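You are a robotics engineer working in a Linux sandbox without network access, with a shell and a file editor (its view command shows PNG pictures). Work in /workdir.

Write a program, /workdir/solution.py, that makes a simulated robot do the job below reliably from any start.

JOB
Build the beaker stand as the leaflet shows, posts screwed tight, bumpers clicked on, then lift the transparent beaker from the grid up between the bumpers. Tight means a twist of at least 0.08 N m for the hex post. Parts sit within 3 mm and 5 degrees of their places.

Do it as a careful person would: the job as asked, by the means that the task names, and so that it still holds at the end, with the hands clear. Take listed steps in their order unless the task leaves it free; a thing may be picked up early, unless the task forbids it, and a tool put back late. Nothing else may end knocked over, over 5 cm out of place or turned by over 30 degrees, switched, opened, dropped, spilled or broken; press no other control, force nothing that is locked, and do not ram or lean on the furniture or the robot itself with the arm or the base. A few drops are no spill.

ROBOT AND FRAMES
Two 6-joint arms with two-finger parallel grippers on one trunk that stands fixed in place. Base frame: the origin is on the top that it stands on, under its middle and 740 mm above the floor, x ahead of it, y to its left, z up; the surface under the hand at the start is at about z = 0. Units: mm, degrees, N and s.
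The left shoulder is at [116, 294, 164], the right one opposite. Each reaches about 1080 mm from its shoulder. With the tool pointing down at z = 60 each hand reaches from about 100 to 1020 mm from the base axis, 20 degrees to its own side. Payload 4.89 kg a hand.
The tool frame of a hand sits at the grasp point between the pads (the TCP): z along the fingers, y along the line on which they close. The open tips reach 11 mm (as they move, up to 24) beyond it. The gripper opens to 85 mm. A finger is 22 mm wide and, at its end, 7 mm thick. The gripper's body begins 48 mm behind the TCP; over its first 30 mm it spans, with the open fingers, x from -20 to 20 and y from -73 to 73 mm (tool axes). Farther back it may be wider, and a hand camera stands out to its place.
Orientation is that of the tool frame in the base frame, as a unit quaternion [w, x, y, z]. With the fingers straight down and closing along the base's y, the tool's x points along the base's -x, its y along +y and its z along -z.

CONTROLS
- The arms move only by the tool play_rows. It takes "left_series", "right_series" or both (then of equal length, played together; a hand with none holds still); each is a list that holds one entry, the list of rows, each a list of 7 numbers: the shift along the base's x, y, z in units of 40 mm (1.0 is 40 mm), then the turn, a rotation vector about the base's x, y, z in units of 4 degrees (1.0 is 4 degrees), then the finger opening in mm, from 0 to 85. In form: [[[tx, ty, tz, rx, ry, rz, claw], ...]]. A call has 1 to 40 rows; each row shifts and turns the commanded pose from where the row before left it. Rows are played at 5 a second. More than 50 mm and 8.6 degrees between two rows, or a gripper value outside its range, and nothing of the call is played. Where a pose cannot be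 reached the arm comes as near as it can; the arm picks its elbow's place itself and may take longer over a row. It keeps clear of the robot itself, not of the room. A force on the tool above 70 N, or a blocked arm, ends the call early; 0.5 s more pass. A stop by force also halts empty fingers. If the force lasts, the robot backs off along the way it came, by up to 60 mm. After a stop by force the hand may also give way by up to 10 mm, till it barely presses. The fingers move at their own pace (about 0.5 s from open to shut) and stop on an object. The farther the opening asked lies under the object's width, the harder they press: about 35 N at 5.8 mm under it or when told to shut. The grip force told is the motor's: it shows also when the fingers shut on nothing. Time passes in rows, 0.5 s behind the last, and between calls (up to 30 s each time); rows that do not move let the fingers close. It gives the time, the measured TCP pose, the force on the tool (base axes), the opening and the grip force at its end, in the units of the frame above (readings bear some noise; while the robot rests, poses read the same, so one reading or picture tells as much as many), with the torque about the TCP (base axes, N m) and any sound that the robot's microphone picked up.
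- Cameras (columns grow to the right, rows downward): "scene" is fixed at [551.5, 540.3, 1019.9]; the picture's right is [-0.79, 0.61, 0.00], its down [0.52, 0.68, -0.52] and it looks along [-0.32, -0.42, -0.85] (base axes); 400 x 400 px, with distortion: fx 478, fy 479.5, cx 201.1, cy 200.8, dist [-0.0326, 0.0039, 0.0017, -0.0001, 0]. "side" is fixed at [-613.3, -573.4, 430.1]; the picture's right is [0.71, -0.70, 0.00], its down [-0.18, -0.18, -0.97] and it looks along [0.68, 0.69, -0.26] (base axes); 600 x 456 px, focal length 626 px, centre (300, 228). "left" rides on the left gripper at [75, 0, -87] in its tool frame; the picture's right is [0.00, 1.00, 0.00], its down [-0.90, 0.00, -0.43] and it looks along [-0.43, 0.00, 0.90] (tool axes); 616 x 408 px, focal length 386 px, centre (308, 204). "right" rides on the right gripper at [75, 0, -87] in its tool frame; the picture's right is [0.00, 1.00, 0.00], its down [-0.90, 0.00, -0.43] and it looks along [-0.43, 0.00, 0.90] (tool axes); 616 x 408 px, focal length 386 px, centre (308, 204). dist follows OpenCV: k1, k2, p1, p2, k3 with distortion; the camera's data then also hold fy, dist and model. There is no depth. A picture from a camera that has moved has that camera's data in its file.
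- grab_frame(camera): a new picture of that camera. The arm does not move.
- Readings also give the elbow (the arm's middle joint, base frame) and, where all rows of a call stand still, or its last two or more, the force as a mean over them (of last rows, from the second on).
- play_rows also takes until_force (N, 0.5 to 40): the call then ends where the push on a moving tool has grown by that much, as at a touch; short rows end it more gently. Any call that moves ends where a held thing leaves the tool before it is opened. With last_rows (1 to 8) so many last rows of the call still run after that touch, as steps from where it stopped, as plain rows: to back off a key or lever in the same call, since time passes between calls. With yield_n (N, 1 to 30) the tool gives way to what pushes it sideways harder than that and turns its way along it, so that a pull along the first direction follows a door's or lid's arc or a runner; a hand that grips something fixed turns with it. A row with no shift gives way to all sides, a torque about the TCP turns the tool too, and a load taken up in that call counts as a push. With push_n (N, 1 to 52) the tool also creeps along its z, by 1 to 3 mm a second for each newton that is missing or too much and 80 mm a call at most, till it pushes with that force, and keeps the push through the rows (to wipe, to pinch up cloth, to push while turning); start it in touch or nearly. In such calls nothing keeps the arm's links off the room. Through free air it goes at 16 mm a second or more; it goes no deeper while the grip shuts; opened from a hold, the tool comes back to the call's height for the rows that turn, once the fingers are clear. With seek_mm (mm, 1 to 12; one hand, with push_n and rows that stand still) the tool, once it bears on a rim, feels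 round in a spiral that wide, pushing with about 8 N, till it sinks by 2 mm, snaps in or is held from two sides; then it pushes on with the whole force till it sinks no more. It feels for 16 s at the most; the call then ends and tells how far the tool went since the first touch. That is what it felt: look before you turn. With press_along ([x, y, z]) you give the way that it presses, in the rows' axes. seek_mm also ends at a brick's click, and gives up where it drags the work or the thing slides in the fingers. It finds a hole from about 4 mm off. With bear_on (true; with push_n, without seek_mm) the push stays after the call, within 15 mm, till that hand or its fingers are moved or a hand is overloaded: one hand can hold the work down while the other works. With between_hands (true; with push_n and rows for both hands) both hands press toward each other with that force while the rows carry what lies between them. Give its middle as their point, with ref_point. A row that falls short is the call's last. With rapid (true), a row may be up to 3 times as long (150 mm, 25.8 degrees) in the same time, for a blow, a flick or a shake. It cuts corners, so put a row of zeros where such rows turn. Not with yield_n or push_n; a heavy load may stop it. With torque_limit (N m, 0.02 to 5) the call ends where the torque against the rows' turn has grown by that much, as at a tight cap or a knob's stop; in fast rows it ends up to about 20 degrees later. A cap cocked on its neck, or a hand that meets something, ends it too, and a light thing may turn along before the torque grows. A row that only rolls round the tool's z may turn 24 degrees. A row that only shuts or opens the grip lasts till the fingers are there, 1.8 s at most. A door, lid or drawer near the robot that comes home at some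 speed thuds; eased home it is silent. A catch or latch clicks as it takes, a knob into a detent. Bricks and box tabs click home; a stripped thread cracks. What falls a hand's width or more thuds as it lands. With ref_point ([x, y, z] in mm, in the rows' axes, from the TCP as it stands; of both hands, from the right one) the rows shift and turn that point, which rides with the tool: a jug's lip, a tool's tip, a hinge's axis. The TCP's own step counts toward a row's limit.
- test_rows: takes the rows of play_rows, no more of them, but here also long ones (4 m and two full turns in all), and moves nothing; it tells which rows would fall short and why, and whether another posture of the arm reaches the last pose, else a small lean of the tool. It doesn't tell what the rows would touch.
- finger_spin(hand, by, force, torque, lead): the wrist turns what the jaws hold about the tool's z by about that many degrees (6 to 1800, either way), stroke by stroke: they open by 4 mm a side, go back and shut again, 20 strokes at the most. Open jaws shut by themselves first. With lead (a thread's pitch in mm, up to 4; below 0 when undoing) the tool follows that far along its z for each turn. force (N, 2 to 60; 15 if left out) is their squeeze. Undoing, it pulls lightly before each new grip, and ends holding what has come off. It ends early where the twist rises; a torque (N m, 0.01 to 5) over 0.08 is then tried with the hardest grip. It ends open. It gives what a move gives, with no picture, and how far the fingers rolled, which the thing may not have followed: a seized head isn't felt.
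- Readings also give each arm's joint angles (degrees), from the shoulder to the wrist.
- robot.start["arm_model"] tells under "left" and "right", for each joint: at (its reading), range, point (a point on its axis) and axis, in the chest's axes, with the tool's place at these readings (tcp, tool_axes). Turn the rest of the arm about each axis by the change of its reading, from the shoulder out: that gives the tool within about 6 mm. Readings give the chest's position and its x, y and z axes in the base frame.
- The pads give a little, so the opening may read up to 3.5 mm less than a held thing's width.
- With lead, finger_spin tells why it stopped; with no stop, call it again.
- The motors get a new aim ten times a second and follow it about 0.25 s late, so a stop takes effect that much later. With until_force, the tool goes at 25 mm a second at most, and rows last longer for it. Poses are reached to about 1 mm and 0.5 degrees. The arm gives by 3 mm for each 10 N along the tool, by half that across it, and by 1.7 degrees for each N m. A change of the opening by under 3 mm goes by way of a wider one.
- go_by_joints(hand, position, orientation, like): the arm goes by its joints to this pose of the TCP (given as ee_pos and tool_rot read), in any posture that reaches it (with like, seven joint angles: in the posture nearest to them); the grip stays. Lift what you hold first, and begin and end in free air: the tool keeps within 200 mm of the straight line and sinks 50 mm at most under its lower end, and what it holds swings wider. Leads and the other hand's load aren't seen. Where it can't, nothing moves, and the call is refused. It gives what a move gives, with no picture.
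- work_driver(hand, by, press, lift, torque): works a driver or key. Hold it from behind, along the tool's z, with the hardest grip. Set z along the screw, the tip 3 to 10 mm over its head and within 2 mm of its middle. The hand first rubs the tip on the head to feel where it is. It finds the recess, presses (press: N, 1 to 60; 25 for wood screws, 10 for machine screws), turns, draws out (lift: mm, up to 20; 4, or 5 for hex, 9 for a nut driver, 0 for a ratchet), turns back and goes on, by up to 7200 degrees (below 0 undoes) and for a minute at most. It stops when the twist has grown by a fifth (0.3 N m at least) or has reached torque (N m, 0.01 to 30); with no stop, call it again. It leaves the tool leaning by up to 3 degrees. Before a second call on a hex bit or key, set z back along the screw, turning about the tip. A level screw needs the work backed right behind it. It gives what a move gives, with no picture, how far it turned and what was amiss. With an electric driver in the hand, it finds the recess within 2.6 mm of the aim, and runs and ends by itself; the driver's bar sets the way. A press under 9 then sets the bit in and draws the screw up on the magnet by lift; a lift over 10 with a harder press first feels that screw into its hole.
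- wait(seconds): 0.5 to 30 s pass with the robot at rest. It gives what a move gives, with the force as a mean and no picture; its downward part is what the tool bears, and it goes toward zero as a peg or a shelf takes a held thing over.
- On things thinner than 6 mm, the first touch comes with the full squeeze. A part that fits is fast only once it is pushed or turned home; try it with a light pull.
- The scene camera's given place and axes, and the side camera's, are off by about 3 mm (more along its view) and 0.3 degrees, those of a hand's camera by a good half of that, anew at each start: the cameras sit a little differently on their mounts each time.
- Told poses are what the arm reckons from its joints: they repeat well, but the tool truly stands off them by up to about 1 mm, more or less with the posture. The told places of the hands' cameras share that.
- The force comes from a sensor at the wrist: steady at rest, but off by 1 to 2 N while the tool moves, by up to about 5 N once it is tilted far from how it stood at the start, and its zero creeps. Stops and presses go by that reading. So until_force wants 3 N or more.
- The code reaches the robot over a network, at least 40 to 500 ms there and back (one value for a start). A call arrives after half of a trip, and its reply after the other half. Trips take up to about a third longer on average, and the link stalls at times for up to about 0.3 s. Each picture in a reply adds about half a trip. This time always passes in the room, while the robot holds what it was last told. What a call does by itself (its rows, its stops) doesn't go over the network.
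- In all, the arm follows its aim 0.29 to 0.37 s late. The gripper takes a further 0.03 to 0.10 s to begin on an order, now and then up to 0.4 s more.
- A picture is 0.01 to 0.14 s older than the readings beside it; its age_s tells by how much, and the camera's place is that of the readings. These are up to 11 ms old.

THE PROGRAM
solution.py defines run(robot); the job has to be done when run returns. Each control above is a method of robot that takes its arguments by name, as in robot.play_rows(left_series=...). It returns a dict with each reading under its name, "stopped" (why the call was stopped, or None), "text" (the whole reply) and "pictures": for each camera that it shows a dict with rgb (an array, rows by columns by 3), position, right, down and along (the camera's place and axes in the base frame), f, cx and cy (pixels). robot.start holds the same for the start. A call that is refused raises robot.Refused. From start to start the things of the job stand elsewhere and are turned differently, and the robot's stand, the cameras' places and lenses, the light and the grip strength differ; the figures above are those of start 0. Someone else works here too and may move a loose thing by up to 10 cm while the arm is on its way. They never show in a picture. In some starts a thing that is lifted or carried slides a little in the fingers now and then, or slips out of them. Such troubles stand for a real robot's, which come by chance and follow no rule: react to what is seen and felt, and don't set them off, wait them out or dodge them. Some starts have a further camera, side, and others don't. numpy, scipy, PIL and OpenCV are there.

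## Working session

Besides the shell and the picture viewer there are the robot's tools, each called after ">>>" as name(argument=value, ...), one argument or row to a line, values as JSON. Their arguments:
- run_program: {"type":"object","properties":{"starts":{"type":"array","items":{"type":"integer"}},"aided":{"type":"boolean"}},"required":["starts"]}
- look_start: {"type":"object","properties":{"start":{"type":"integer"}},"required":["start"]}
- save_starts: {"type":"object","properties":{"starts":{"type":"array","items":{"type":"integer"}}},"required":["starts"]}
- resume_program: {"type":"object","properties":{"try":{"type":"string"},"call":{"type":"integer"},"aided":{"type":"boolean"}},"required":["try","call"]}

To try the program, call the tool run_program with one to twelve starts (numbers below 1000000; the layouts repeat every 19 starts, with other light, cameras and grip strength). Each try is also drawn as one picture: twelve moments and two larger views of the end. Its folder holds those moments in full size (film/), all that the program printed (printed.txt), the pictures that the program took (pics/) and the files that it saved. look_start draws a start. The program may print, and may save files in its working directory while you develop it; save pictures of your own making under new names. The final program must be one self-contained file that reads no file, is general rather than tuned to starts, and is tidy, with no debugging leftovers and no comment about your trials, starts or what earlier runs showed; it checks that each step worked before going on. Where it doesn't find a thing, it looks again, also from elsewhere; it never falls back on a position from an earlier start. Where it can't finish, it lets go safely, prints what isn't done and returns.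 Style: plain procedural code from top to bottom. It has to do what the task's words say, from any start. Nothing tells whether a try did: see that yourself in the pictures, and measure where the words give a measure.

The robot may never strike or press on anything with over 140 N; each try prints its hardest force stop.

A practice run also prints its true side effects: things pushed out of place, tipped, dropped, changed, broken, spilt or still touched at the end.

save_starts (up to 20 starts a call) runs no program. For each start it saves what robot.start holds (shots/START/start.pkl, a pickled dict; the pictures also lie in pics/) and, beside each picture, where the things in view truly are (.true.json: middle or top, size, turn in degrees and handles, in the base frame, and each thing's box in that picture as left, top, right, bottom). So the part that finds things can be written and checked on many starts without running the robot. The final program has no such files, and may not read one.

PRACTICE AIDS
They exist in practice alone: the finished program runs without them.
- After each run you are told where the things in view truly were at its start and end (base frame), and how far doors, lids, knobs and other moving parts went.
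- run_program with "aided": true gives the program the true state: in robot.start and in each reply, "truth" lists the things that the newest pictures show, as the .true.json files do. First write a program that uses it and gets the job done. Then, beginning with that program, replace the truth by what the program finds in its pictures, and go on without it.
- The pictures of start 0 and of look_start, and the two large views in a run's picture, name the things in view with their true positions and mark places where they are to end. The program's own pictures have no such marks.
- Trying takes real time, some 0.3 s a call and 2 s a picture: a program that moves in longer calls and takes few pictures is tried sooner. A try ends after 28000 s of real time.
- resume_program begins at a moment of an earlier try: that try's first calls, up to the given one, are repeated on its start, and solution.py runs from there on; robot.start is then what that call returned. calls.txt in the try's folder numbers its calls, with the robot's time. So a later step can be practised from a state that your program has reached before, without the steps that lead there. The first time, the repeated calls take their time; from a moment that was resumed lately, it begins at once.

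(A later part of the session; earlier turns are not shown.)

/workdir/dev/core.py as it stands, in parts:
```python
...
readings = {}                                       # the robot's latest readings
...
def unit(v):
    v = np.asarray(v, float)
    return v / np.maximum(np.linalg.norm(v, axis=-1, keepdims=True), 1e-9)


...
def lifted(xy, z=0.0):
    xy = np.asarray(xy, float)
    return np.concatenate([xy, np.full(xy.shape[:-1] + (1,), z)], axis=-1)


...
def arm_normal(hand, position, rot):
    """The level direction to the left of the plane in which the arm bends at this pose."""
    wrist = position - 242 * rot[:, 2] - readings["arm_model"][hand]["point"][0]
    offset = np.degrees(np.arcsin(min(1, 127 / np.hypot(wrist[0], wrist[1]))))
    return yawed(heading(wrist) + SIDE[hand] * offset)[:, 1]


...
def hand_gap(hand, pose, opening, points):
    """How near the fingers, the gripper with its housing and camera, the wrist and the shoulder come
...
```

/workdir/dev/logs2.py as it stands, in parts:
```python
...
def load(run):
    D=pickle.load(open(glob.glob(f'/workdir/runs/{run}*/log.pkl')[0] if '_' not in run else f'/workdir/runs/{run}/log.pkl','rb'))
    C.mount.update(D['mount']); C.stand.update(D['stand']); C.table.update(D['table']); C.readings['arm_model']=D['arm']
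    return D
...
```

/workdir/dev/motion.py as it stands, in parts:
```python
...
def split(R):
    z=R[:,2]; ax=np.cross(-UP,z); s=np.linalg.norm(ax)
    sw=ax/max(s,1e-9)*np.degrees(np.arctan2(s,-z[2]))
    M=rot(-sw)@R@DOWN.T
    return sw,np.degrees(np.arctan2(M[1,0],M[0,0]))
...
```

>>> resume_program(
  try="035_start109",
  call=244,
  aided=true,
)

```text
start 109: the program ran to its end; ended at 910 s after 116 calls; force stops 0; side effects: none; picture: runs/036_start109/film.png
truly, at the start (base frame, mm): brass spacer middle [363.0, 186.0, 41.0], turned -168.0 degrees; brass spacer middle [224.0, 231.0, 35.0], turned -118.0 degrees; brass spacer middle [460.0, 43.0, 35.0], turned 127.0 degrees; brass spacer middle [522.0, 67.0, 35.0], turned 139.0 degrees; plain deck middle [251.0, 344.0, 18.0], turned -80.0 degrees; pinned deck middle [342.0, -367.0, 23.0], turned 4.0 degrees; small transparent beaker middle [353.0, -173.0, 72.0], turned 35.0 degrees; hex post middle [286.0, 145.0, 44.0], turned -90.0 degrees; hex post middle [341.0, 145.0, 44.0], turned -90.0 degrees; hex post middle [396.0, 145.0, 44.0], turned -90.0 degrees; hex post middle [451.0, 145.0, 44.0], turned -90.0 degrees; guide bumper middle [262.0, 15.0, 11.0], turned -73.0 degrees; guide bumper middle [187.0, -43.0, 11.0], turned -56.0 degrees; guide bumper middle [206.0, -125.0, 11.0], turned 93.0 degrees; guide bumper middle [197.0, -83.0, 11.0], turned -109.0 degrees; tape measure middle [688.0, -420.0, 33.0], turned -65.0 degrees
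truly, at the end (base frame, mm): brass spacer middle [363.0, 186.0, 41.0], turned -168.0 degrees; brass spacer middle [224.0, 231.0, 35.0], turned -118.0 degrees; brass spacer middle [460.0, 43.0, 35.0], turned 127.0 degrees; brass spacer middle [522.0, 67.0, 35.0], turned 139.0 degrees; plain deck middle [251.0, 344.0, 18.0], turned -80.0 degrees; pinned deck middle [342.0, -367.0, 23.0], turned 4.0 degrees; small transparent beaker middle [353.0, -173.0, 72.0], turned 35.0 degrees; hex post middle [419.0, 51.0, 51.0], turned -78.0 degrees; hex post middle [419.0, -51.0, 51.0], turned -141.0 degrees; hex post middle [317.0, -51.0, 51.0], turned -22.0 degrees; hex post middle [317.0, 51.0, 51.0], turned -143.0 degrees; guide bumper middle [262.0, 15.0, 11.0], turned -73.0 degrees; guide bumper middle [187.0, -43.0, 11.0], turned -56.0 degrees; guide bumper middle [206.0, -125.0, 11.0], turned 93.0 degrees; guide bumper middle [197.0, -83.0, 11.0], turned -109.0 degrees; leaflet middle [676.0, 59.0, 133.0], turned -87.0 degrees
(419, 51) [419.0, 51.0, 51.0] -86.0
 tighten [0.0, -0.01, 0.14] -86.0
 undo [0.02, -0.13, -0.14, -0.16, -0.13, -0.13, -0.15, -0.13, -0.13, -0.13, -0.14, -0.13, -0.12, -0.13, -0.12, -0.12, -0.11, -0.12] -78.0
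(419, -51) [419.0, -51.0, 51.0] -149.0
 tighten [-0.01, 0.15, 0.38] -149.0
 undo [0.02, -0.13, -0.14, -0.14, -0.15, -0.16, -0.15, -0.16, -0.15, -0.16, -0.15, -0.16, -0.16, -0.15, -0.15, -0.16, -0.15, -0.15] -141.0
(317, -51) [317.0, -51.0, 51.0] -30.0
 tighten [-0.02, 0.25, 0.37] -30.0
 undo [0.02, -0.16, -0.16, -0.17, -0.16, -0.16, -0.15, -0.15, -0.18, -0.16, -0.16, -0.14, -0.17, -0.16, -0.16, -0.16, -0.18, -0.16] -22.0
(317, 51) [317.0, 51.0, 51.0] -150.0
 tighten [-0.01, 0.16, 0.39] -150.0
 undo [0.04, -0.14, -0.13, -0.15, -0.14, -0.15, -0.16, -0.14, -0.15, -0.15, -0.16, -0.15, -0.16, -0.16, -0.17, -0.15, -0.15, -0.15] -143.0
```

```bash
cd /workdir; cp dev/final_v1.py solution.py; cmp solution.py runs/035_start109/solution.py && echo same; python3 - <<'E'
import glob,cv2,numpy as np
fs=sorted(glob.glob('runs/035_start109/pics/*.png'),key=lambda f:int(f.split('/')[-1].split('_')[0]))[-4:]
print(fs)
ims=[cv2.resize(cv2.imread(f),(616,408)) for f in fs]
cv2.imwrite('/tmp/last109.png',np.vstack([np.hstack(ims[i:i+2]) for i in (0,2)]))
E
```

```text
same
['runs/035_start109/pics/666_right.png', 'runs/035_start109/pics/687_left.png', 'runs/035_start109/pics/690_left.png', 'runs/035_start109/pics/693_left.png']
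```

View /tmp/last109.png

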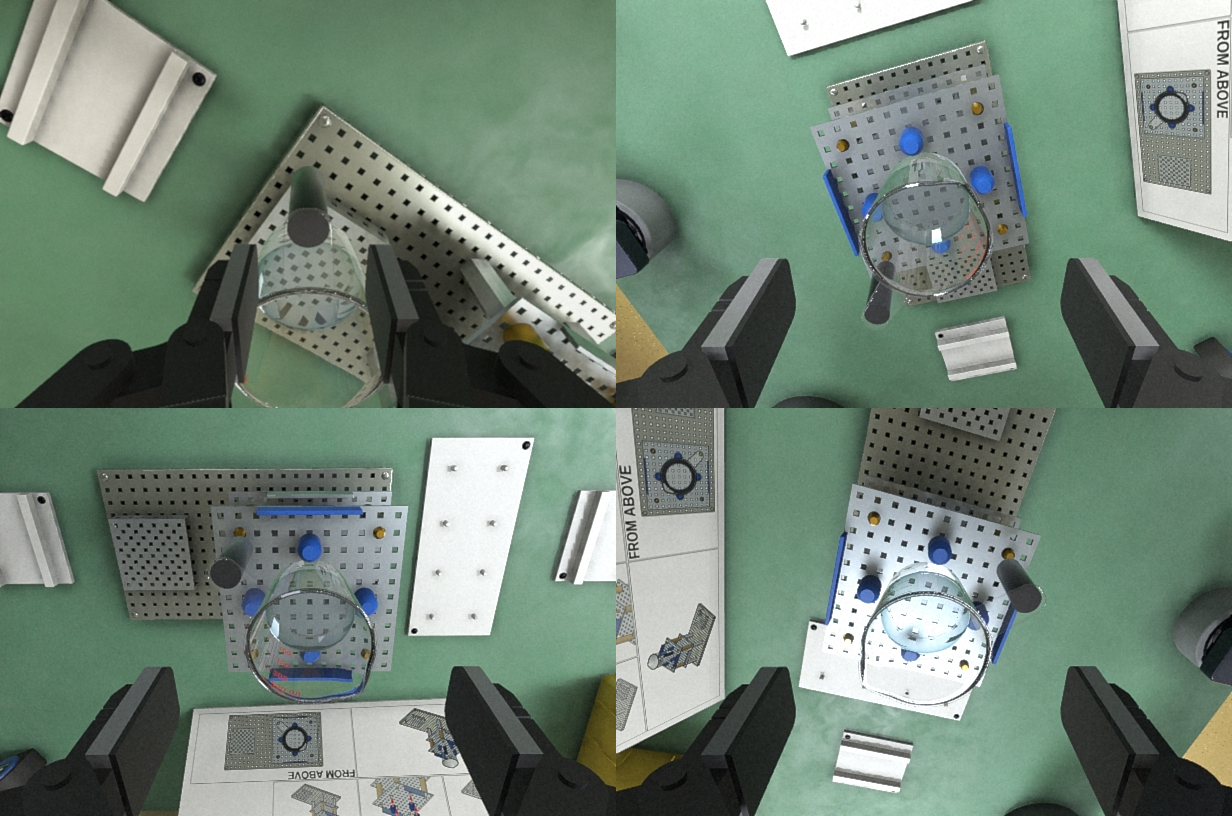

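>>> run_program(
  starts=[114,115,116,117,118,123],
)

```text
start 114: the program ran to its end; ended at 1648 s after 782 calls; force stops 0; side effects: none; picture: runs/037_start114/film.png
truly, at the start (base frame, mm): brass spacer middle [337.0, 233.0, 41.0], turned -5.0 degrees; brass spacer middle [157.0, 58.0, 35.0], turned -178.0 degrees; brass spacer middle [381.0, 83.0, 35.0], turned -76.0 degrees; brass spacer middle [62.0, 190.0, 35.0], turned -82.0 degrees; plain deck middle [261.0, 432.0, 22.0], turned -170.0 degrees; pinned deck middle [274.0, -330.0, 22.0], turned -129.0 degrees; small transparent beaker middle [253.0, -123.0, 72.0], turned 35.0 degrees; hex post middle [186.0, 195.0, 44.0], turned -90.0 degrees; hex post middle [241.0, 195.0, 44.0], turned -90.0 degrees; hex post middle [279.0, 187.0, 44.0], turned 70.0 degrees; hex post middle [351.0, 195.0, 44.0], turned -90.0 degrees; guide bumper middle [108.0, 135.0, 11.0], turned -40.0 degrees; guide bumper middle [161.0, 104.0, 11.0], turned -154.0 degrees; guide bumper middle [119.0, 25.0, 11.0], turned -117.0 degrees; guide bumper middle [119.0, -77.0, 11.0], turned 86.0 degrees; parts bin middle [548.0, 510.0, 63.0], turned -86.0 degrees
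truly, at the end (base frame, mm): brass spacer middle [217.0, -1.0, 110.0], turned -35.0 degrees; brass spacer middle [319.0, -1.0, 110.0], turned -133.0 degrees; brass spacer middle [319.0, 100.0, 110.0], turned -120.0 degrees; brass spacer middle [217.0, 101.0, 110.0], turned -152.0 degrees; plain deck middle [268.0, 49.0, 82.0], turned 90.0 degrees; pinned deck middle [269.0, 50.0, 145.0], turned 90.0 degrees; small transparent beaker middle [255.0, 37.0, 180.0], turned 45.0 degrees; hex post middle [217.0, -1.0, 51.0], turned -91.0 degrees; hex post middle [319.0, 101.0, 51.0], turned -149.0 degrees; hex post middle [319.0, -1.0, 51.0], turned 30.0 degrees; hex post middle [217.0, 101.0, 51.0], turned -90.0 degrees; guide bumper middle [269.0, 93.0, 151.0], turned -24.0 degrees; guide bumper middle [226.0, 50.0, 151.0], turned -115.0 degrees; guide bumper middle [311.0, 50.0, 151.0], turned -12.0 degrees; guide bumper middle [269.0, 8.0, 151.0], turned 69.0 degrees; parts bin middle [548.0, 510.0, 63.0], turned -86.0 degrees
Trying again: the fingers did not shut on the pinned deck
Trying again: the pinned deck slipped out of the fingers
The stand is built and the beaker stands on it.

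start 115: the program ran to its end; ended at 1506 s after 682 calls; force stops 0; side effects: none; picture: runs/037_start115/film.png
truly, at the start (base frame, mm): brass spacer middle [517.0, 90.0, 35.0], turned 50.0 degrees; brass spacer middle [148.0, -14.0, 35.0], turned -139.0 degrees; brass spacer middle [468.0, -22.0, 35.0], turned -93.0 degrees; brass spacer middle [475.0, 289.0, 35.0], turned -51.0 degrees; plain deck middle [266.0, 229.0, 20.0], turned 121.0 degrees; pinned deck middle [374.0, -462.0, 24.0], turned -148.0 degrees; small transparent beaker middle [353.0, -273.0, 72.0], turned 35.0 degrees; hex post middle [286.0, 45.0, 44.0], turned -90.0 degrees; hex post middle [341.0, 45.0, 44.0], turned -90.0 degrees; hex post middle [342.0, -16.0, 22.0], turned 3.0 degrees; hex post middle [451.0, 45.0, 44.0], turned -90.0 degrees; guide bumper middle [203.0, -77.0, 11.0], turned -98.0 degrees; guide bumper middle [261.0, -20.0, 11.0], turned -90.0 degrees; guide bumper middle [257.0, -193.0, 11.0], turned 165.0 degrees; guide bumper middle [206.0, -123.0, 11.0], turned -66.0 degrees; leaflet middle [665.0, -129.0, 133.0], turned -86.0 degrees
truly, at the end (base frame, mm): brass spacer middle [317.0, -151.0, 110.0], turned 34.0 degrees; brass spacer middle [419.0, -50.0, 110.0], turned -124.0 degrees; brass spacer middle [418.0, -151.0, 110.0], turned -153.0 degrees; brass spacer middle [317.0, -49.0, 110.0], turned 129.0 degrees; plain deck middle [368.0, -100.0, 82.0], turned 90.0 degrees; pinned deck middle [368.0, -100.0, 145.0], turned -90.0 degrees; small transparent beaker middle [354.0, -113.0, 180.0], turned 46.0 degrees; hex post middle [317.0, -151.0, 51.0], turned -89.0 degrees; hex post middle [419.0, -151.0, 51.0], turned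 -150.0 degrees; hex post middle [419.0, -49.0, 51.0], turned -28.0 degrees; hex post middle [317.0, -49.0, 51.0], turned -90.0 degrees; guide bumper middle [326.0, -100.0, 151.0], turned -128.0 degrees; guide bumper middle [411.0, -100.0, 151.0], turned -104.0 degrees; guide bumper middle [368.0, -57.0, 151.0], turned 166.0 degrees; guide bumper middle [368.0, -142.0, 151.0], turned -95.0 degrees; parts bin middle [648.0, 360.0, 63.0], turned -86.0 degrees
The stand is built and the beaker stands on it.

start 116: the program ran to its end; ended at 819 s after 349 calls; force stops 0; side effects: none; picture: runs/037_start116/film.png
truly, at the start (base frame, mm): brass spacer middle [121.0, 52.0, 35.0], turned 115.0 degrees; brass spacer middle [113.0, 93.0, 35.0], turned 34.0 degrees; brass spacer middle [140.0, -83.0, 35.0], turned -152.0 degrees; brass spacer middle [430.0, 23.0, 35.0], turned 0.0 degrees; plain deck middle [285.0, 377.0, 23.0], turned 114.0 degrees; pinned deck middle [392.0, -356.0, 20.0], turned -170.0 degrees; small transparent beaker middle [306.0, -175.0, 72.0], turned 34.0 degrees; hex post middle [236.0, 145.0, 44.0], turned -90.0 degrees; hex post middle [310.0, 182.0, 44.0], turned -88.0 degrees; hex post middle [346.0, 145.0, 44.0], turned -90.0 degrees; hex post middle [391.0, 131.0, 44.0], turned -77.0 degrees; guide bumper middle [167.0, 49.0, 11.0], turned -95.0 degrees; guide bumper middle [296.0, 93.0, 11.0], turned -89.0 degrees; guide bumper middle [190.0, -87.0, 11.0], turned 74.0 degrees; guide bumper middle [131.0, -173.0, 11.0], turned 5.0 degrees; leaflet middle [590.0, -25.0, 133.0], turned -91.0 degrees
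truly, at the end (base frame, mm): brass spacer middle [121.0, 52.0, 35.0], turned 115.0 degrees; brass spacer middle [113.0, 93.0, 35.0], turned 34.0 degrees; brass spacer middle [140.0, -83.0, 35.0], turned -152.0 degrees; brass spacer middle [430.0, 23.0, 35.0], turned 0.0 degrees; plain deck middle [285.0, 377.0, 23.0], turned 114.0 degrees; pinned deck middle [392.0, -356.0, 20.0], turned -170.0 degrees; small transparent beaker middle [306.0, -175.0, 72.0], turned 34.0 degrees; hex post middle [267.0, -51.0, 51.0], turned -90.0 degrees; hex post middle [267.0, 51.0, 51.0], turned -150.0 degrees; hex post middle [369.0, -51.0, 51.0], turned -148.0 degrees; hex post middle [369.0, 51.0, 51.0], turned -90.0 degrees; guide bumper middle [167.0, 49.0, 11.0], turned -95.0 degrees; guide bumper middle [436.0, 279.0, 11.0], turned 22.0 degrees; guide bumper middle [190.0, -87.0, 11.0], turned 74.0 degrees; guide bumper middle [131.0, -173.0, 11.0], turned 5.0 degrees; tape measure middle [638.0, -420.0, 33.0], turned -65.0 degrees
Trying again: the left hand finds no way aside
Trying again: the left hand finds no place to look from
Trying again: the left hand finds no place to look from
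Trying again: the left hand finds no place to look from
Trying again: the left hand finds no place to look from
Trying again: the left hand finds no place to look from
Trying again: the left hand finds no place to look from
Trying again: the left hand finds no place to look from
Trying again: the left hand finds no place to look from
Trying again: the left hand finds no place to look from
Trying again: the left hand finds no place to look from
Trying again: the left hand finds no place to look from
Trying again: the left hand finds no place to look from
Trying again: the left hand finds no place to look from
Trying again: the left hand finds no place to look from
Trying again: the left hand finds no place to look from
Trying again: the left hand finds no place to look from
Trying again: the left hand finds no place to look from
Stopped: too many tries with the plain deck
Not done: 1 x plain deck, 4 x spacer, 1 x pinned deck, 4 x bumper, 1 x beaker

start 117: the program ran to its end; ended at 1468 s after 681 calls; force stops 0; side effects: none; picture: runs/037_start117/film.png
truly, at the start (base frame, mm): brass spacer middle [499.0, 215.0, 35.0], turned -9.0 degrees; brass spacer middle [423.0, -37.0, 35.0], turned -122.0 degrees; brass spacer middle [428.0, -87.0, 35.0], turned -129.0 degrees; brass spacer middle [437.0, 319.0, 35.0], turned -103.0 degrees; plain deck middle [271.0, 282.0, 25.0], turned 146.0 degrees; pinned deck middle [345.0, -436.0, 20.0], turned -90.0 degrees; small transparent beaker middle [303.0, -223.0, 72.0], turned 35.0 degrees; hex post middle [236.0, 95.0, 44.0], turned -90.0 degrees; hex post middle [296.0, 82.0, 44.0], turned -103.0 degrees; hex post middle [346.0, 95.0, 44.0], turned -90.0 degrees; hex post middle [385.0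, 96.0, 44.0], turned -82.0 degrees; guide bumper middle [226.0, 21.0, 11.0], turned -14.0 degrees; guide bumper middle [164.0, -72.0, 11.0], turned 85.0 degrees; guide bumper middle [141.0, -113.0, 11.0], turned -53.0 degrees; guide bumper middle [197.0, -158.0, 11.0], turned 52.0 degrees; leaflet middle [618.0, -81.0, 133.0], turned -88.0 degrees
truly, at the end (base frame, mm): brass spacer middle [267.0, -101.0, 110.0], turned -38.0 degrees; brass spacer middle [369.0, -101.0, 110.0], turned -136.0 degrees; brass spacer middle [369.0, 0.0, 110.0], turned -174.0 degrees; brass spacer middle [267.0, 1.0, 110.0], turned -43.0 degrees; plain deck middle [318.0, -50.0, 82.0], turned 90.0 degrees; pinned deck middle [318.0, -50.0, 145.0], turned 90.0 degrees; small transparent beaker middle [305.0, -63.0, 180.0], turned 45.0 degrees; hex post middle [369.0, 1.0, 51.0], turned -30.0 degrees; hex post middle [369.0, -101.0, 51.0], turned -89.0 degrees; hex post middle [267.0, -101.0, 51.0], turned -149.0 degrees; hex post middle [267.0, 1.0, 51.0], turned -90.0 degrees; guide bumper middle [318.0, -93.0, 151.0], turned -59.0 degrees; guide bumper middle [361.0, -50.0, 151.0], turned 40.0 degrees; guide bumper middle [276.0, -50.0, 151.0], turned -83.0 degrees; guide bumper middle [318.0, -8.0, 151.0], turned 98.0 degrees; parts bin middle [598.0, 410.0, 63.0], turned -86.0 degrees
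The stand is built and the beaker stands on it.

start 118: the program ran to its end; ended at 1506 s after 736 calls; force stops 0; side effects: none; picture: runs/037_start118/film.png
truly, at the start (base frame, mm): brass spacer middle [217.0, 151.0, 35.0], turned 129.0 degrees; brass spacer middle [541.0, 378.0, 35.0], turned 70.0 degrees; brass spacer middle [535.0, 128.0, 35.0], turned 139.0 degrees; brass spacer middle [501.0, 20.0, 35.0], turned -58.0 degrees; plain deck middle [326.0, 507.0, 20.0], turned -128.0 degrees; pinned deck middle [405.0, -289.0, 20.0], turned -96.0 degrees; small transparent beaker middle [360.0, -70.0, 72.0], turned 34.0 degrees; hex post middle [267.0, 233.0, 44.0], turned -5.0 degrees; hex post middle [341.0, 245.0, 44.0], turned -90.0 degrees; hex post middle [396.0, 245.0, 44.0], turned -90.0 degrees; hex post middle [451.0, 245.0, 44.0], turned -90.0 degrees; guide bumper middle [176.0, 167.0, 11.0], turned -98.0 degrees; guide bumper middle [275.0, 50.0, 11.0], turned -68.0 degrees; guide bumper middle [236.0, 31.0, 11.0], turned -120.0 degrees; guide bumper middle [180.0, 37.0, 11.0], turned -120.0 degrees; parts bin middle [648.0, 560.0, 63.0], turned -86.0 degrees
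truly, at the end (base frame, mm): brass spacer middle [419.0, 151.0, 110.0], turned 115.0 degrees; brass spacer middle [317.0, 151.0, 110.0], turned 102.0 degrees; brass spacer middle [317.0, 50.0, 110.0], turned 140.0 degrees; brass spacer middle [419.0, 49.0, 110.0], turned -29.0 degrees; plain deck middle [368.0, 100.0, 82.0], turned 90.0 degrees; pinned deck middle [368.0, 100.0, 145.0], turned 90.0 degrees; small transparent beaker middle [354.0, 86.0, 180.0], turned 45.0 degrees; hex post middle [317.0, 49.0, 51.0], turned -30.0 degrees; hex post middle [419.0, 49.0, 51.0], turned -149.0 degrees; hex post middle [419.0, 151.0, 51.0], turned -89.0 degrees; hex post middle [317.0, 151.0, 51.0], turned -90.0 degrees; guide bumper middle [369.0, 57.0, 151.0], turned -83.0 degrees; guide bumper middle [326.0, 100.0, 151.0], turned -83.0 degrees; guide bumper middle [411.0, 100.0, 151.0], turned -75.0 degrees; guide bumper middle [368.0, 142.0, 151.0], turned -90.0 degrees; kitchen roll middle [698.0, -670.0, 115.0], turned -90.0 degrees
Trying again: the base plate does not show well enough
Trying again: the fingers did not shut on the bumper
The stand is built and the beaker stands on it.

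start 123: the program ran to its end; ended at 1636 s after 681 calls; force stops 0; side effects: none; picture: runs/037_start123/film.png
truly, at the start (base frame, mm): brass spacer middle [454.0, 185.0, 35.0], turned 140.0 degrees; brass spacer middle [58.0, -67.0, 35.0], turned -78.0 degrees; brass spacer middle [404.0, -26.0, 35.0], turned 103.0 degrees; brass spacer middle [411.0, 96.0, 35.0], turned 172.0 degrees; plain deck middle [199.0, 212.0, 24.0], turned -17.0 degrees; pinned deck middle [343.0, -453.0, 20.0], turned 89.0 degrees; small transparent beaker middle [253.0, -273.0, 72.0], turned 35.0 degrees; hex post middle [186.0, 45.0, 44.0], turned -90.0 degrees; hex post middle [235.0, 75.0, 44.0], turned 107.0 degrees; hex post middle [296.0, 45.0, 44.0], turned -90.0 degrees; hex post middle [366.0, 89.0, 44.0], turned 48.0 degrees; guide bumper middle [160.0, -43.0, 11.0], turned -99.0 degrees; guide bumper middle [135.0, -110.0, 11.0], turned 171.0 degrees; guide bumper middle [154.0, -185.0, 11.0], turned -102.0 degrees; guide bumper middle [99.0, -220.0, 11.0], turned -90.0 degrees; leaflet middle [550.0, -91.0, 133.0], turned -94.0 degrees
truly, at the end (base frame, mm): brass spacer middle [217.0, -49.0, 110.0], turned -160.0 degrees; brass spacer middle [319.0, -49.0, 110.0], turned -48.0 degrees; brass spacer middle [319.0, -151.0, 110.0], turned -3.0 degrees; brass spacer middle [217.0, -150.0, 110.0], turned 157.0 degrees; plain deck middle [269.0, -101.0, 82.0], turned -90.0 degrees; pinned deck middle [269.0, -100.0, 145.0], turned -90.0 degrees; small transparent beaker middle [256.0, -112.0, 180.0], turned 45.0 degrees; hex post middle [319.0, -151.0, 51.0], turned -149.0 degrees; hex post middle [217.0, -151.0, 51.0], turned 90.0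 degrees; hex post middle [319.0, -49.0, 51.0], turned -90.0 degrees; hex post middle [217.0, -49.0, 51.0], turned -29.0 degrees; guide bumper middle [311.0, -100.0, 151.0], turned -84.0 degrees; guide bumper middle [269.0, -58.0, 151.0], turned 171.0 degrees; guide bumper middle [269.0, -143.0, 151.0], turned -42.0 degrees; guide bumper middle [226.0, -100.0, 151.0], turned -165.0 degrees; tape measure middle [588.0, -520.0, 33.0], turned -65.0 degrees
Trying again: the pinned deck is no longer where it was seen
The stand is built and the beaker stands on it.
```

```bash
cd /workdir; cat src/h_room.py; sed -n 285,325p runs/037_start116/calls.txt | tr '\n' ';'; ls runs/037_start116/pics | sort -n | tail -8
```

```text
# ------------------------------------------------------- room for the hands

def drum(radius, low, high, step=5.0):
    """Points on the side and the top of an upright cylinder."""
    def ring(r):
        angles = np.linspace(0, 2 * np.pi, int(2 * np.pi * r / step) + 1, endpoint=False)
        return r * np.column_stack([np.cos(angles), np.sin(angles)])

    side = [lifted(ring(radius), z) for z in np.linspace(low, high, int((high - low) / step) + 2)]
    return np.vstack(side + [lifted(ring(r), high) for r in np.arange(0, radius - 1, step)])


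def block(*spans, step=6.0):
    return grid(*(np.linspace(low, high, int(np.ceil((high - low) / step)) + 1) for low, high in spans))


# Level faces are drawn this much too low, since finger tips may come closer to them.
FLOOR_GRACE = 3.0
DECK_BULK = np.vstack([block((-70, 70), (-70, 70), (-FLOOR_GRACE, -FLOOR_GRACE))]
                      + [block((x, x), (-TAB_HALF, TAB_HALF), (0, TAB_HIGH)) for x in (-68.5, 68.5)])
BULK = {
    "hex post": np.vstack([drum(10.5, 0, 60), drum(4, 60, 76)]),
    "spacer": np.vstack([drum(9, 0, 60), drum(4, 60, 69)]),
    "bumper": drum(8.2, 0, 21),
    "plain deck": DECK_BULK,
    "pinned deck": np.vstack([DECK_BULK] + [drum(3, 0, 13) + pin for pin in lifted(PINS)]),
    "beaker": np.vstack([drum(40, 0, 82), drum(10, 0, 48) + HANDLE_FOOT]),
}
RISER = np.array([0.0, -162.5, 0.0])
PLATE_BULK = np.vstack([block((-83, 83), (-197, 83), (-FLOOR_GRACE, -FLOOR_GRACE)),
                        block((-33, 33), (-33, 33), (0, 18)) + RISER]
                       + [drum(3, 0, 12) + corner for corner in lifted(CORNERS)])
KNUCKLES = grid((0,), (-73, 73), (-63,))       # of the open fingers, in the tool's frame
ARM_BASE, SHOULDER_HEIGHT = np.array([60.0, 420.0]), 164.0
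ROBOT_BULK = np.vstack([drum(52, 0, 100, 8), drum(28, 100, 500, 12)]
                       + [drum(82, 0, 240, 12) + lifted(ARM_BASE * (1, side)) for side in (-1, 1)])


def bulk(part):
    return placed(part["frame"], BULK[part["kind"]])


def obstacles(but=None):
    """Points on all that is known to stand on the table, and where the beaker is due until it is seen."""
    plate = [placed(frame, PLATE_BULK) for frame in stand.values()][:1]
    if plate and "fixed" not in table:
        plate.append(placed(stand["left"], drum(76, 0, 100) + RISER))
    parts = fitted + [part for kind in STEPS for part in likely(kind)]
    return np.vstack([ROBOT_BULK, table.get("fixed", ROBOT_BULK[:1])] + plate
                     + [bulk(part) for part in parts if part is not but])


def without_peg(points, foot):
    """The points, less those of the stud or pin that a part with its foot here fits onto."""
    return points[np.linalg.norm(points[:, :2] - foot[:2], axis=1) > 7]


def outside(*excesses):
    """The distance to a box or cylinder, from how far a point exceeds each of its bounds."""
    return np.sqrt(sum(np.maximum(each, 0) ** 2 for each in excesses)) + np.minimum(np.max(excesses, axis=0), 0)


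def hand_gap(hand, pose, opening, points):
    """How near the fingers, the gripper with its housing and camera, the wrist and the shoulder come
    to the points; 0 if they touch the table, or if the arm cannot fold or stretch that far."""
    depths, halves, _, outers = np.array(finger_sections(opening)[::-1]).T
    wrist = pose[0] - 242 * pose[1][:, 2]
    across = SIDE[hand] * arm_normal(hand, *pose)
    bend = wrist - 100 * SIDE[hand] * unit(np.cross(pose[1][:, 2], across))
    shoulder, forearm = lifted(ARM_BASE * (1, SIDE[hand]), SHOULDER_HEIGHT), bend + 127 * across
    balls = [(placed(pose, (84, 0, -97)), 26), (placed(pose, (52, 0, -114)), 20),
             (wrist, 58), (bend, 58), (forearm, 62), (shoulder - 165 * across, 80)]
    lowest = min(placed(pose, grid((-11, 11), (-outers[-1], outers[-1]), depths[-1:]))[:, 2].min(),
                 *(middle[2] - radius - 10 for middle, radius in balls))
    ahead = (forearm - shoulder) @ np.cross(SIDE[hand] * across, UP)
    if lowest < 0 or ahead < 35 or not 153 < np.linalg.norm(forearm - shoulder) < 808:
        return 0.0
    points = points[points[:, 2] > lowest - 30]
    x, y, z = within(pose, points[np.linalg.norm(points - pose[0], axis=1) < 190]).T
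    fingers = outside(np.abs(x) - np.interp(z, depths, halves), np.abs(y) - np.interp(z, depths, outers),
                      np.maximum(z - depths[-1], depths[0] - z))
    palm = outside(np.abs(x) - 20, np.abs(y) - 44, np.abs(z + 90) - 12)
    housing = outside(np.abs(x + 41) - 14, np.abs(y) - 19, np.abs(z + 100) - 19)
    gaps = [fingers, palm, housing, outside(np.hypot(x, y) - 41, z + 99)]
    points = points[np.hypot(*(np.abs(points[:, :2]) - ARM_BASE).T) > 85]     # the arms mind their bases
    gaps += [np.linalg.norm(points[points[:, 2] > middle[2] - radius - 30] - middle, axis=1) - radius
             for middle, radius in balls]
    return np.concatenate(gaps).min(initial=30)


def shoulder_gap(hand, pose, load):
    """How near these points of a load come to the shoulder end of the hand's own upper arm."""
    housing = lifted(ARM_BASE * (1, SIDE[hand]), SHOULDER_HEIGHT) - 140 * SIDE[hand] * arm_normal(hand, *pose)
    return np.linalg.norm(load - housing, axis=1).min() - 82


def way_gap(hand, poses, opening, points, tree):
    """How near the hand and its load come to the points, to the arm and to the height of loose parts."""
    gap = 30.0
    for start, end in zip(poses, poses[1:]):
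        for pose in poses_between(hand, start, end, 25, 12):
            gap = min(gap, hand_gap(hand, pose, opening, points))
            lowest = placed(pose, 25 * UP)[2]
            if hand in held:
                load = placed(joined(pose, held[hand]["frame"]), BULK[held[hand]["kind"]][::3])
                gap = min(gap, tree.query(np.vstack([load, load - 22 * UP]), distance_upper_bound=30)[0].min())
                gap, lowest = min(gap, shoulder_gap(hand, pose, load)), min(lowest, load[:, 2].min())
            if apart(start[0], end[0]) > 20:
                gap = min(gap, lowest - 80)
    return gap


def route(robot, hand, end, opening):
    """The lowest way up, across and down to the pose that is in reach and keeps clear of
    everything, else the roomiest; None if there is none."""
    start, points = tool(hand), obstacles()
    tree, top, narrow = cKDTree(points), max(start[0][2], end[0][2]), []
    for z in [*np.arange(top, max(top + 1, 430), 25), *np.arange(start[0][2], top, 25)[::-1]]:
        first, last = (at_height(start[0], z), start[1]), (at_height(end[0], z), end[1])
        middle = np.array([400.0, SIDE[hand] * 80, z])
        for via in ([], [(last[0], first[1])], [(first[0], last[1])], [(middle, first[1]), (middle, last[1])]):
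            way = [first, *via, last]
            if all(abs(wrist_roll(hand, *pose)) < 170 for pose in via):
                gap = way_gap(hand, way, max(opening, readings[hand + "_opening"]), points, tree)
                if gap >= 18 and in_reach(robot, hand, way + [end], 40):
                    return way + [end]
                if 5 < gap < 18:
                    narrow.append((gap - z / 100, way + [end]))
    narrow.sort(key=lambda option: -option[0])
    return next((way for _, way in narrow[:8] if in_reach(robot, hand, way, 40)), None)


def travel(robot, hand, end, opening=0.0):
    """Takes the hand to the pose and tells whether there was a way. With a load it feels its way down."""
    way = route(robot, hand, end, opening)
    if way is None:
        return False
    jaws[hand] = opening
    if hand in held:
        move(robot, hand, way[:-1], *((40, 8) if held[hand]["kind"] in SMALL else (15, 4)))
        move(robot, hand, [end], step=5, until_force=8)
    else:
        move(robot, hand, way)
    return True


def park(robot, hand):
    pose = np.array([560.0, SIDE[hand] * 480, 380.0]), DOWN
    if np.linalg.norm(tool(hand)[0] - pose[0]) > 10 and not travel(robot, hand, pose, jaws[hand]):
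        raise Trouble(f"the {hand} hand finds no way aside")


def roomy_holds(hand, holds, points, enough=12):
    """Those of the holds that the hand can come down to and rise from, the roomiest and cheapest first.
    A hold is a dict with the tool's pose, the width between the pads, their opening and a cost."""
    rated = []
    points = points[np.linalg.norm(points - holds[0]["pose"][0], axis=1) < 560]
    for hold in sorted(holds, key=lambda hold: hold["cost"]):
        if sum(worth > 14 - hold["cost"] for worth, _ in rated) >= enough:
            break
        roll = abs(wrist_roll(hand, *hold["pose"]))
        gap = 14.0 if roll < 165 else 0.0
        for by, opening in ((0, hold["width"]), *((by, hold["opening"]) for by in (0, 25, 50, 80))):
            if gap > 3:
                gap = min(gap, hand_gap(hand, raised(hold["pose"], by), opening, points))
        if gap > 3:
            rated.append((gap - hold["cost"] - roll / 100, hold))
    return [hold for _, hold in sorted(rated, key=lambda each: -each[0])]


def best_hold(robot, hand, holds, points):
    """The best of the roomy holds that is in reach; None if there is none."""
    failed = [np.full(6, np.inf)]
    for enough in (12, len(holds)):
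        for hold in roomy_holds(hand, holds, points, enough):
            pose = hold["pose"]
            posture = np.concatenate([backed(pose, 242)[0], 25 * pose[1][:, 0]])
            if len(failed) < 40 and np.linalg.norm(failed - posture, axis=1).min() > 20:
                above = max(90, tool(hand)[0][2] - pose[0][2])
                if any(in_reach(robot, hand, [raised(pose, by), pose]) for by in (above, 90)):
                    return hold
                failed.append(posture)
    return None
285 762.7 s grab_frame;286 764.3 s test_rows;287 764.4 s test_rows;288 764.5 s test_rows;289 764.6 s test_rows;290 768.3 s play_rows;291 768.4 s grab_frame;292 768.6 s test_rows;293 773.1 s play_rows;294 773.2 s grab_frame;295 774.9 s test_rows;296 779.0 s play_rows;297 780.4 s test_rows;298 780.5 s test_rows;299 780.6 s test_rows;300 784.5 s play_rows;301 785.9 s test_rows;302 786.0 s test_rows;303 786.1 s test_rows;304 789.5 s play_rows;305 790.9 s test_rows;306 790.9 s test_rows;307 791.0 s test_rows;308 792.8 s test_rows;309 792.9 s test_rows;310 792.9 s test_rows;311 794.9 s test_rows;312 794.9 s test_rows;313 795.0 s test_rows;314 796.9 s test_rows;315 796.9 s test_rows;316 797.0 s test_rows;317 798.9 s test_rows;318 799.0 s test_rows;319 799.1 s test_rows;320 800.9 s test_rows;321 801.0 s test_rows;322 801.0 s test_rows;323 802.8 s test_rows;324 802.9 s test_rows;325 803.0 s test_rows;320_left.json
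320_left.png
324_left.json
324_left.png
330_left.json
330_left.png
333_left.json
333_left.png
```

```bash
cd /workdir; cat src/i_look.py; python3 - <<'E'
import glob,cv2,numpy as np,json
fs=sorted(glob.glob('runs/037_start116/pics/*.png'),key=lambda f:int(f.split('/')[-1].split('_')[0]))[-3:]
for f in fs: print(f,json.load(open(f[:-4]+'.json')))
fs.append(sorted(glob.glob('runs/037_start116/film/*.png'))[-1])
ims=[cv2.resize(cv2.imread(f),(616,408)) for f in fs]
cv2.imwrite('/tmp/last116.png',np.vstack([np.hstack(ims[i:i+2]) for i in (0,2)]))
E
```

```text
# ------------------------------------------------------------ taking stock

# The score that a sighting must have to be noted at all.
LEAST = {"hex post": 0.2, "spacer": 0.22, "bumper": 0.27, "plain deck": 0.24, "pinned deck": 0.24, "beaker": 0.17}
MOST_SURVEYS = 12


def missing(kind):
    return len(STEPS[kind]["places"]) - sum(part["kind"] == kind for part in fitted)


def forget(parts, part):
    parts[:] = [other for other in parts if other is not part]


def centre_of(part):
    return middle_of(part) if part["kind"] in SMALL else placed(part["frame"], 60 * UP * (part["kind"] == "beaker"))


def times_doubted(part):
    return sum(other["kind"] == part["kind"] and apart(centre_of(other), centre_of(part)) < 20 for other in doubts)


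def likely(kind):
    """The best sightings of loose parts of this kind: as many as are missing, and all very good ones."""
    parts = sorted((part for part in loose if part["kind"] == kind),
                   key=lambda part: 0.05 * min(times_doubted(part), 2) - part["score"])
    return [part for k, part in enumerate(parts)
            if k < missing(kind) or (missing(kind) and part["score"] > LEAST[kind] + 0.13)]


def view_from(robot, hand, pose):
    """The picture from this pose, as a list of one; empty if the hand cannot get there."""
    reached = in_reach(robot, hand, [pose]) and travel(robot, hand, pose, OPEN)
    return [look(robot, hand)] if reached else []


def find_stand(robot):
    """Finds the base plate and sets each hand's camera and reckoning by it."""
    for x, y in ((380, -40), (320, 40), (320, -140), (400, 60), (400, -140), (380, 180), (380, -260)):
        views = view_from(robot, "left", camera_pose([x, y, 0], 420, 0))
        frame = plate_in(views[0], (x - 50, y)) if views else None
        if frame is not None:
            break
    else:
        raise Trouble("the base plate is nowhere to be seen")
    for hand in HANDS:
        park(robot, OTHER[hand])
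        views = []
        for yaw, lean in ((0, 0), (80, 0), (-80, 0), (-80, 25), (0, 25), (80, 25)):
            views += view_from(robot, hand, camera_pose(placed(frame, [0, -10, 0]), 265, yaw, lean))
        calibrate(hand, views, frame)
        frame = stand[hand]


def map_table(views):
    """Notes where the table is bare, where parts may lie, the wall behind, and a bank where something
    large stands beyond the stand: leaning back if it is pale like the leaflet, else upright like a bin."""
    cells = lifted(mesh(np.arange(-140, 800, 8.0), np.arange(-760, 760, 8.0)))
    green, pale = (np.array([sample(view["colours"][name], project(view, cells)) for view in views])
                   for name in ("table", "steel"))
    seen = (green[..., 1] > 0.9).sum(axis=0)
    bare = green[..., 0].sum(axis=0) > 0.6 * np.maximum(seen, 1)
    wide = cv2.morphologyEx(bare.astype(np.uint8), cv2.MORPH_OPEN, np.ones((5, 5), np.uint8)) > 0
    low, high = cells[wide].min(axis=0), cells[wide].max(axis=0)
    inside = (cells[..., 0] <= high[0]) & (cells[..., 1] >= low[1]) & (cells[..., 1] <= high[1])
    covered = inside & (seen > 0) & (green[..., 0].max(axis=0) < 0.5) & (cells[..., 0] > stand["left"][0][0] + 115)
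    for deck in loose:
        covered &= np.abs(within(deck["frame"], cells)[..., :2]).max(axis=-1) > 85
    covered = cv2.morphologyEx(covered.astype(np.uint8), cv2.MORPH_OPEN, np.ones((5, 5), np.uint8))
    count, labels = cv2.connectedComponents(covered)
    points = [block((high[0] + 30, high[0] + 30), (-700, 700), (0, 600), step=20)]
    for label in range(1, count):
        own = labels == label
        columns = np.flatnonzero(own.any(axis=0))
        if pale[..., 0].sum(axis=0)[own].sum() > 0.5 * seen[own].sum() and len(columns) > 20:
            front = cells[own.argmax(axis=0)[columns], columns]     # straight, but for what lies against it
            slope, offset = siegelslopes(front[:, 0], front[:, 1])
            depth = cells[..., 0] - slope * cells[..., 1] - offset + 5
            covered[own & (depth < 0)] = 0
            points.append((cells + np.minimum(1.6 * depth, 270)[..., None] * UP)[own & (depth >= 0)])
        else:
            points += [cells[own & (np.cumsum(own, axis=0) < 15)] + z * UP for z in range(10, 140, 20)]
    inside &= (np.linalg.norm(np.abs(cells[..., :2]) - ARM_BASE, axis=-1) > 150) & (np.linalg.norm(cells, axis=-1) > 60)
    table.update(bare=cells[bare & inside], taken=cells[~(bare & inside)], fixed=np.vstack(points),
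                 open=cKDTree(cells[inside & (np.cumsum(covered, axis=0) == 0)][:, :2]))


def on_table(points):
    return table["open"].query(points[..., :2])[0] < 8 if "open" in table else points[..., 0] > 0


def sightings(views, middle, reach, kind):
    """What in the views looks like a part of this kind within reach of the middle."""
    if kind in DECKS:
        heights = [18.0] + [PLATE_TOP + 63 * k for k in (1, 2) if apart(middle, stand["left"][0]) < reach + 70]
        return find_decks(views, middle, reach + 100, heights)
    spots = grid(*(np.arange(at - reach, at + reach, 2.5) for at in middle[:2]))
    spots = spots[(np.linalg.norm(spots - middle[:2], axis=1) < reach + 15) & on_table(spots)]
    spots = spots[np.any([shown(view, lifted(spots, 20)) for view in views], axis=0)]
    if not len(spots):
        return []
    decks = [part["frame"][0] for part in loose + fitted if part["kind"] in DECKS]
    floors = [0.0, 6.0, PLATE_TOP] + [deck[2] for deck in decks if apart(deck, middle) < reach + 70]
    if kind == "beaker":
        return find_beaker(views, spots, floors + [31.0])
    studs = [goal_at("left", kind, place)[0] for place in free_places(kind)]
    return find_parts(views, kind, spots, floors, [stud for stud in studs if apart(stud, middle) < reach],
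                      10 if reach > 300 else 5)


def take_stock(views, middle, reach, kinds=tuple(STEPS)):
    """Replaces what is known of the loose parts within reach of the middle by what the views show."""
    def is_outdated(part):
        rivals = [other for other in found if other["kind"] == part["kind"]]
        if part["kind"] == "beaker":        # glass shows badly from some sides
            return any(other["score"] > min(part["score"], LEAST["beaker"] + 0.07) for other in rivals)
        if part["kind"] in DECKS and any(apart(centre_of(other), centre_of(part)) < 60 for other in rivals):
            return True
        return (part["kind"] in kinds and apart(centre_of(part), middle) < reach
                and sum(shown(view, centre_of(part)) for view in views) >= 2)

    def is_built_in(part):
        built = [ROBOT_BULK] + [bulk(other) for other in fitted if other["kind"] in SMALL]
        if part["kind"] in DECKS:
            return any(other["kind"] in DECKS and np.linalg.norm(other["frame"][0] - part["frame"][0]) < 8
                       for other in fitted)
        return part["kind"] in SMALL and np.median(cKDTree(np.vstack(built)).query(axis_points(part))[0]) < 11.5

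    def is_afloat(part):
        high = part["kind"] not in DECKS and bulk(part)[:, 2].min() > 45
        return high and apart(centre_of(part), stand["left"][0]) > 110

    wanted = [kind for kind in kinds if missing(kind)]
    if all(kind in wanted for kind in DECKS):
        wanted.remove(DECKS[0])
    found = [part for kind in wanted for part in sightings(views, middle, reach, kind)
             if part["score"] > LEAST[part["kind"]] and missing(part["kind"]) and not is_built_in(part)
             and apart(centre_of(part), middle) < reach and on_table(centre_of(part)) and not is_afloat(part)]
    parts = found + [part for part in loose if missing(part["kind"]) and not is_outdated(part)]
    loose[:] = [part for part in parts if part["kind"] not in SMALL] + distinct(
        [part for part in parts if part["kind"] in SMALL])


def survey(robot):
    """Looks over the whole table; each further time from other places and at another angle."""
    yaw, lean, shift = ((0, 0, 0), (30, 10, 30), (-30, 10, -30))[table["surveys"] % 3]
    table["surveys"] += 1
    views, middle = [], stand["left"][0]
    for hand, lanes in (("right", (-170, -340)), ("left", (360, 170, -20))):
        park(robot, OTHER[hand])
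        for k, y in enumerate(lanes):
            for x in np.linspace(170, middle[0] + 125, 3)[::(-1) ** k]:
                views += view_from(robot, hand, camera_pose([x + shift, middle[1] + y + shift, 0], 400, yaw, lean))
    take_stock(views, middle, 620, DECKS)
    if "fixed" not in table:
        map_table(views)
    take_stock(views, middle, 620, SMALL + ("beaker",))


def views_around(robot, hand, target, distance, first_yaw=0):
    """Three pictures of the target from sides as different as the room around it allows."""
    park(robot, OTHER[hand])
    points, options = obstacles(), []
    beakers = [part for part in likely("beaker") if apart(centre_of(part), target) > 40]
    screens = cKDTree(np.vstack([ROBOT_BULK] + [bulk(part) for part in fitted + beakers]))
    for yaw in range(0, 360, 15):
        for further in range(0, 160, 40):
            pose = camera_pose(target, distance + further, yaw, CAMERA_LEAN)
            clear = hand_gap(hand, pose, OPEN, points) > 20 and shoulder_gap(hand, pose, placed(pose, KNUCKLES)) > 30
            if clear and abs(wrist_roll(hand, *pose)) < 165:
                sight = np.linspace(target, placed(pose, CAMERA_AT), 60)[8:]
                worth = (1 - further / 300) * (1.0 if screens.query(sight)[0].min() > 9 else 0.1)
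                options.append((worth, yaw, pose))
                break
    chosen = []
    while options and len(chosen) < 3:
        worth = [each * min([110 - abs(wrapped(yaw - first_yaw)) / 20]
                            + [abs(wrapped(yaw - other)) for other, _ in chosen]) for each, yaw, _ in options]
        _, yaw, pose = options.pop(int(np.argmax(worth)))
        if in_reach(robot, hand, [pose]):
            chosen.append((yaw, pose))
    poses = sorted((pose for _, pose in chosen), key=lambda pose: wrist_roll(hand, *pose))
    views = [look(robot, hand) for pose in poses[::-1 if wrist_roll(hand, *tool(hand)) > 0 else 1]
             if travel(robot, hand, pose, OPEN)]
    if len(views) < 2:
        raise Trouble(f"the {hand} hand finds no place to look from")
    return views


def matcher(views, kind, close=False):
    """The function that scores poses of such a part in the views; from close by, a beaker by its handle."""
    if kind in SMALL:
        return lambda origins, rots, layer: outline_match(views, kind, origins, rots, layer)
    match = deck_match if kind in DECKS else handle_match if close else beaker_match
    return lambda origins, rots, layer: match(views, origins, rots, layer)


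def resighted(match, part, spread, pivot=(0, 0, 0)):
    """The part where it scores best, after changes like the rows of the spread."""
    frame, _ = best_pose(lambda o, r: match(o, r, "soft"), part["frame"], spread, pivot, 6, 100)
    frame, score = best_pose(lambda o, r: match(o, r, "sharp"), frame, spread / 3, pivot, 8, 100)
    return dict(part, frame=frame, score=score)
runs/037_start116/pics/324_left.png {'position': [347.3, 103.2, 263.1], 'right': [0.9652, -0.2614, -0.0037], 'down': [-0.2346, -0.8723, 0.4291], 'along': [-0.1153, -0.4133, -0.9033], 'f': 385.9, 'cx': 308.0, 'cy': 204.0, 'age_s': 0.027}
runs/037_start116/pics/330_left.png {'position': [317.6, 492.1, 269.6], 'right': [0.9652, -0.2615, -0.0037], 'down': [-0.2347, -0.8723, 0.4289], 'along': [-0.1154, -0.413, -0.9033], 'f': 385.9, 'cx': 308.0, 'cy': 204.0, 'age_s': 0.034}
runs/037_start116/pics/333_left.png {'position': [165.5, 374.9, 268.7], 'right': [-0.0, 1.0, -0.0015], 'down': [0.9003, 0.0007, 0.4353], 'along': [0.4353, -0.0014, -0.9003], 'f': 385.9, 'cx': 308.0, 'cy': 204.0, 'age_s': 0.029}
```

View /tmp/last116.png

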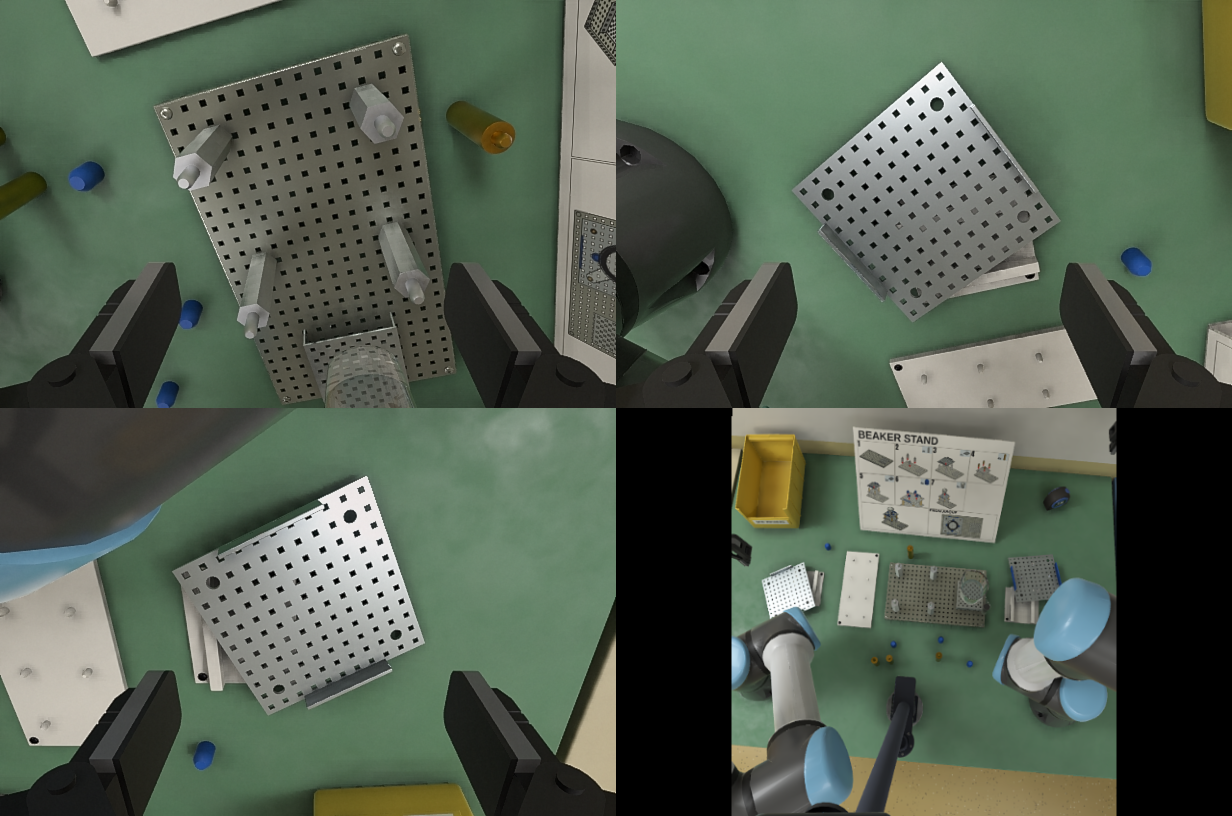

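```bash
cd /workdir; cat > /tmp/rep.py <<'E'
import sys,json,pickle,numpy as np
sys.path.insert(0,'/workdir/dev')
import core as c
c.readings['arm_model']=pickle.load(open('runs/033_start52/log.pkl','rb'))['arm']
j=json.load(open('runs/037_start116/pics/333_left.json'))
r,d,a=(np.array(j[k]) for k in('right','down','along'))
s,k=np.sin(np.radians(25.5)),np.cos(np.radians(25.5))
R=np.column_stack([-k*d-s*a,r,-s*d+k*a]); p=np.array(j['position'])-R@c.CAMERA_AT
print(p,R.round(3))
for pose in ((p,R),(p,c.DOWN),(p+[0.5,0,0],c.DOWN),(p+[0,0,210],R)):
    hand='left'; wrist=pose[0]-242*pose[1][:,2]; across=c.arm_normal(hand,*pose)
    bend=wrist-100*c.unit(np.cross(pose[1][:,2],across)); sh=c.lifted(c.ARM_BASE,164); fa=bend+127*across
    print('ahead',(fa-sh)@np.cross(across,c.UP),'dist',np.linalg.norm(fa-sh),'gap',c.hand_gap(hand,pose,85,c.ROBOT_BULK))
E
python3 /tmp/rep.py; grep -n "hand_gap(" src/*.py
```

```text
[240.96156824 374.76602905 182.0980535 ] [[-1.    -0.     0.005]
 [-0.     1.    -0.002]
 [-0.005 -0.002 -1.   ]]
ahead 34.78569572742901 dist 262.03076124001217 gap 0.0
ahead 36.61698762292689 dist 262.6629041487992 gap 30.0
ahead 37.27859583853899 dist 262.75595357859515 gap 30.0
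ahead 34.78569572742901 dist 470.99783388049224 gap 0.0
src/h_room.py:65:def hand_gap(hand, pose, opening, points):
src/h_room.py:104:            gap = min(gap, hand_gap(hand, pose, opening, points))
src/h_room.py:167:                gap = min(gap, hand_gap(hand, raised(hold["pose"], by), opening, points))
src/i_look.py:172:            clear = hand_gap(hand, pose, OPEN, points) > 20 and shoulder_gap(hand, pose, placed(pose, KNUCKLES)) > 30
```

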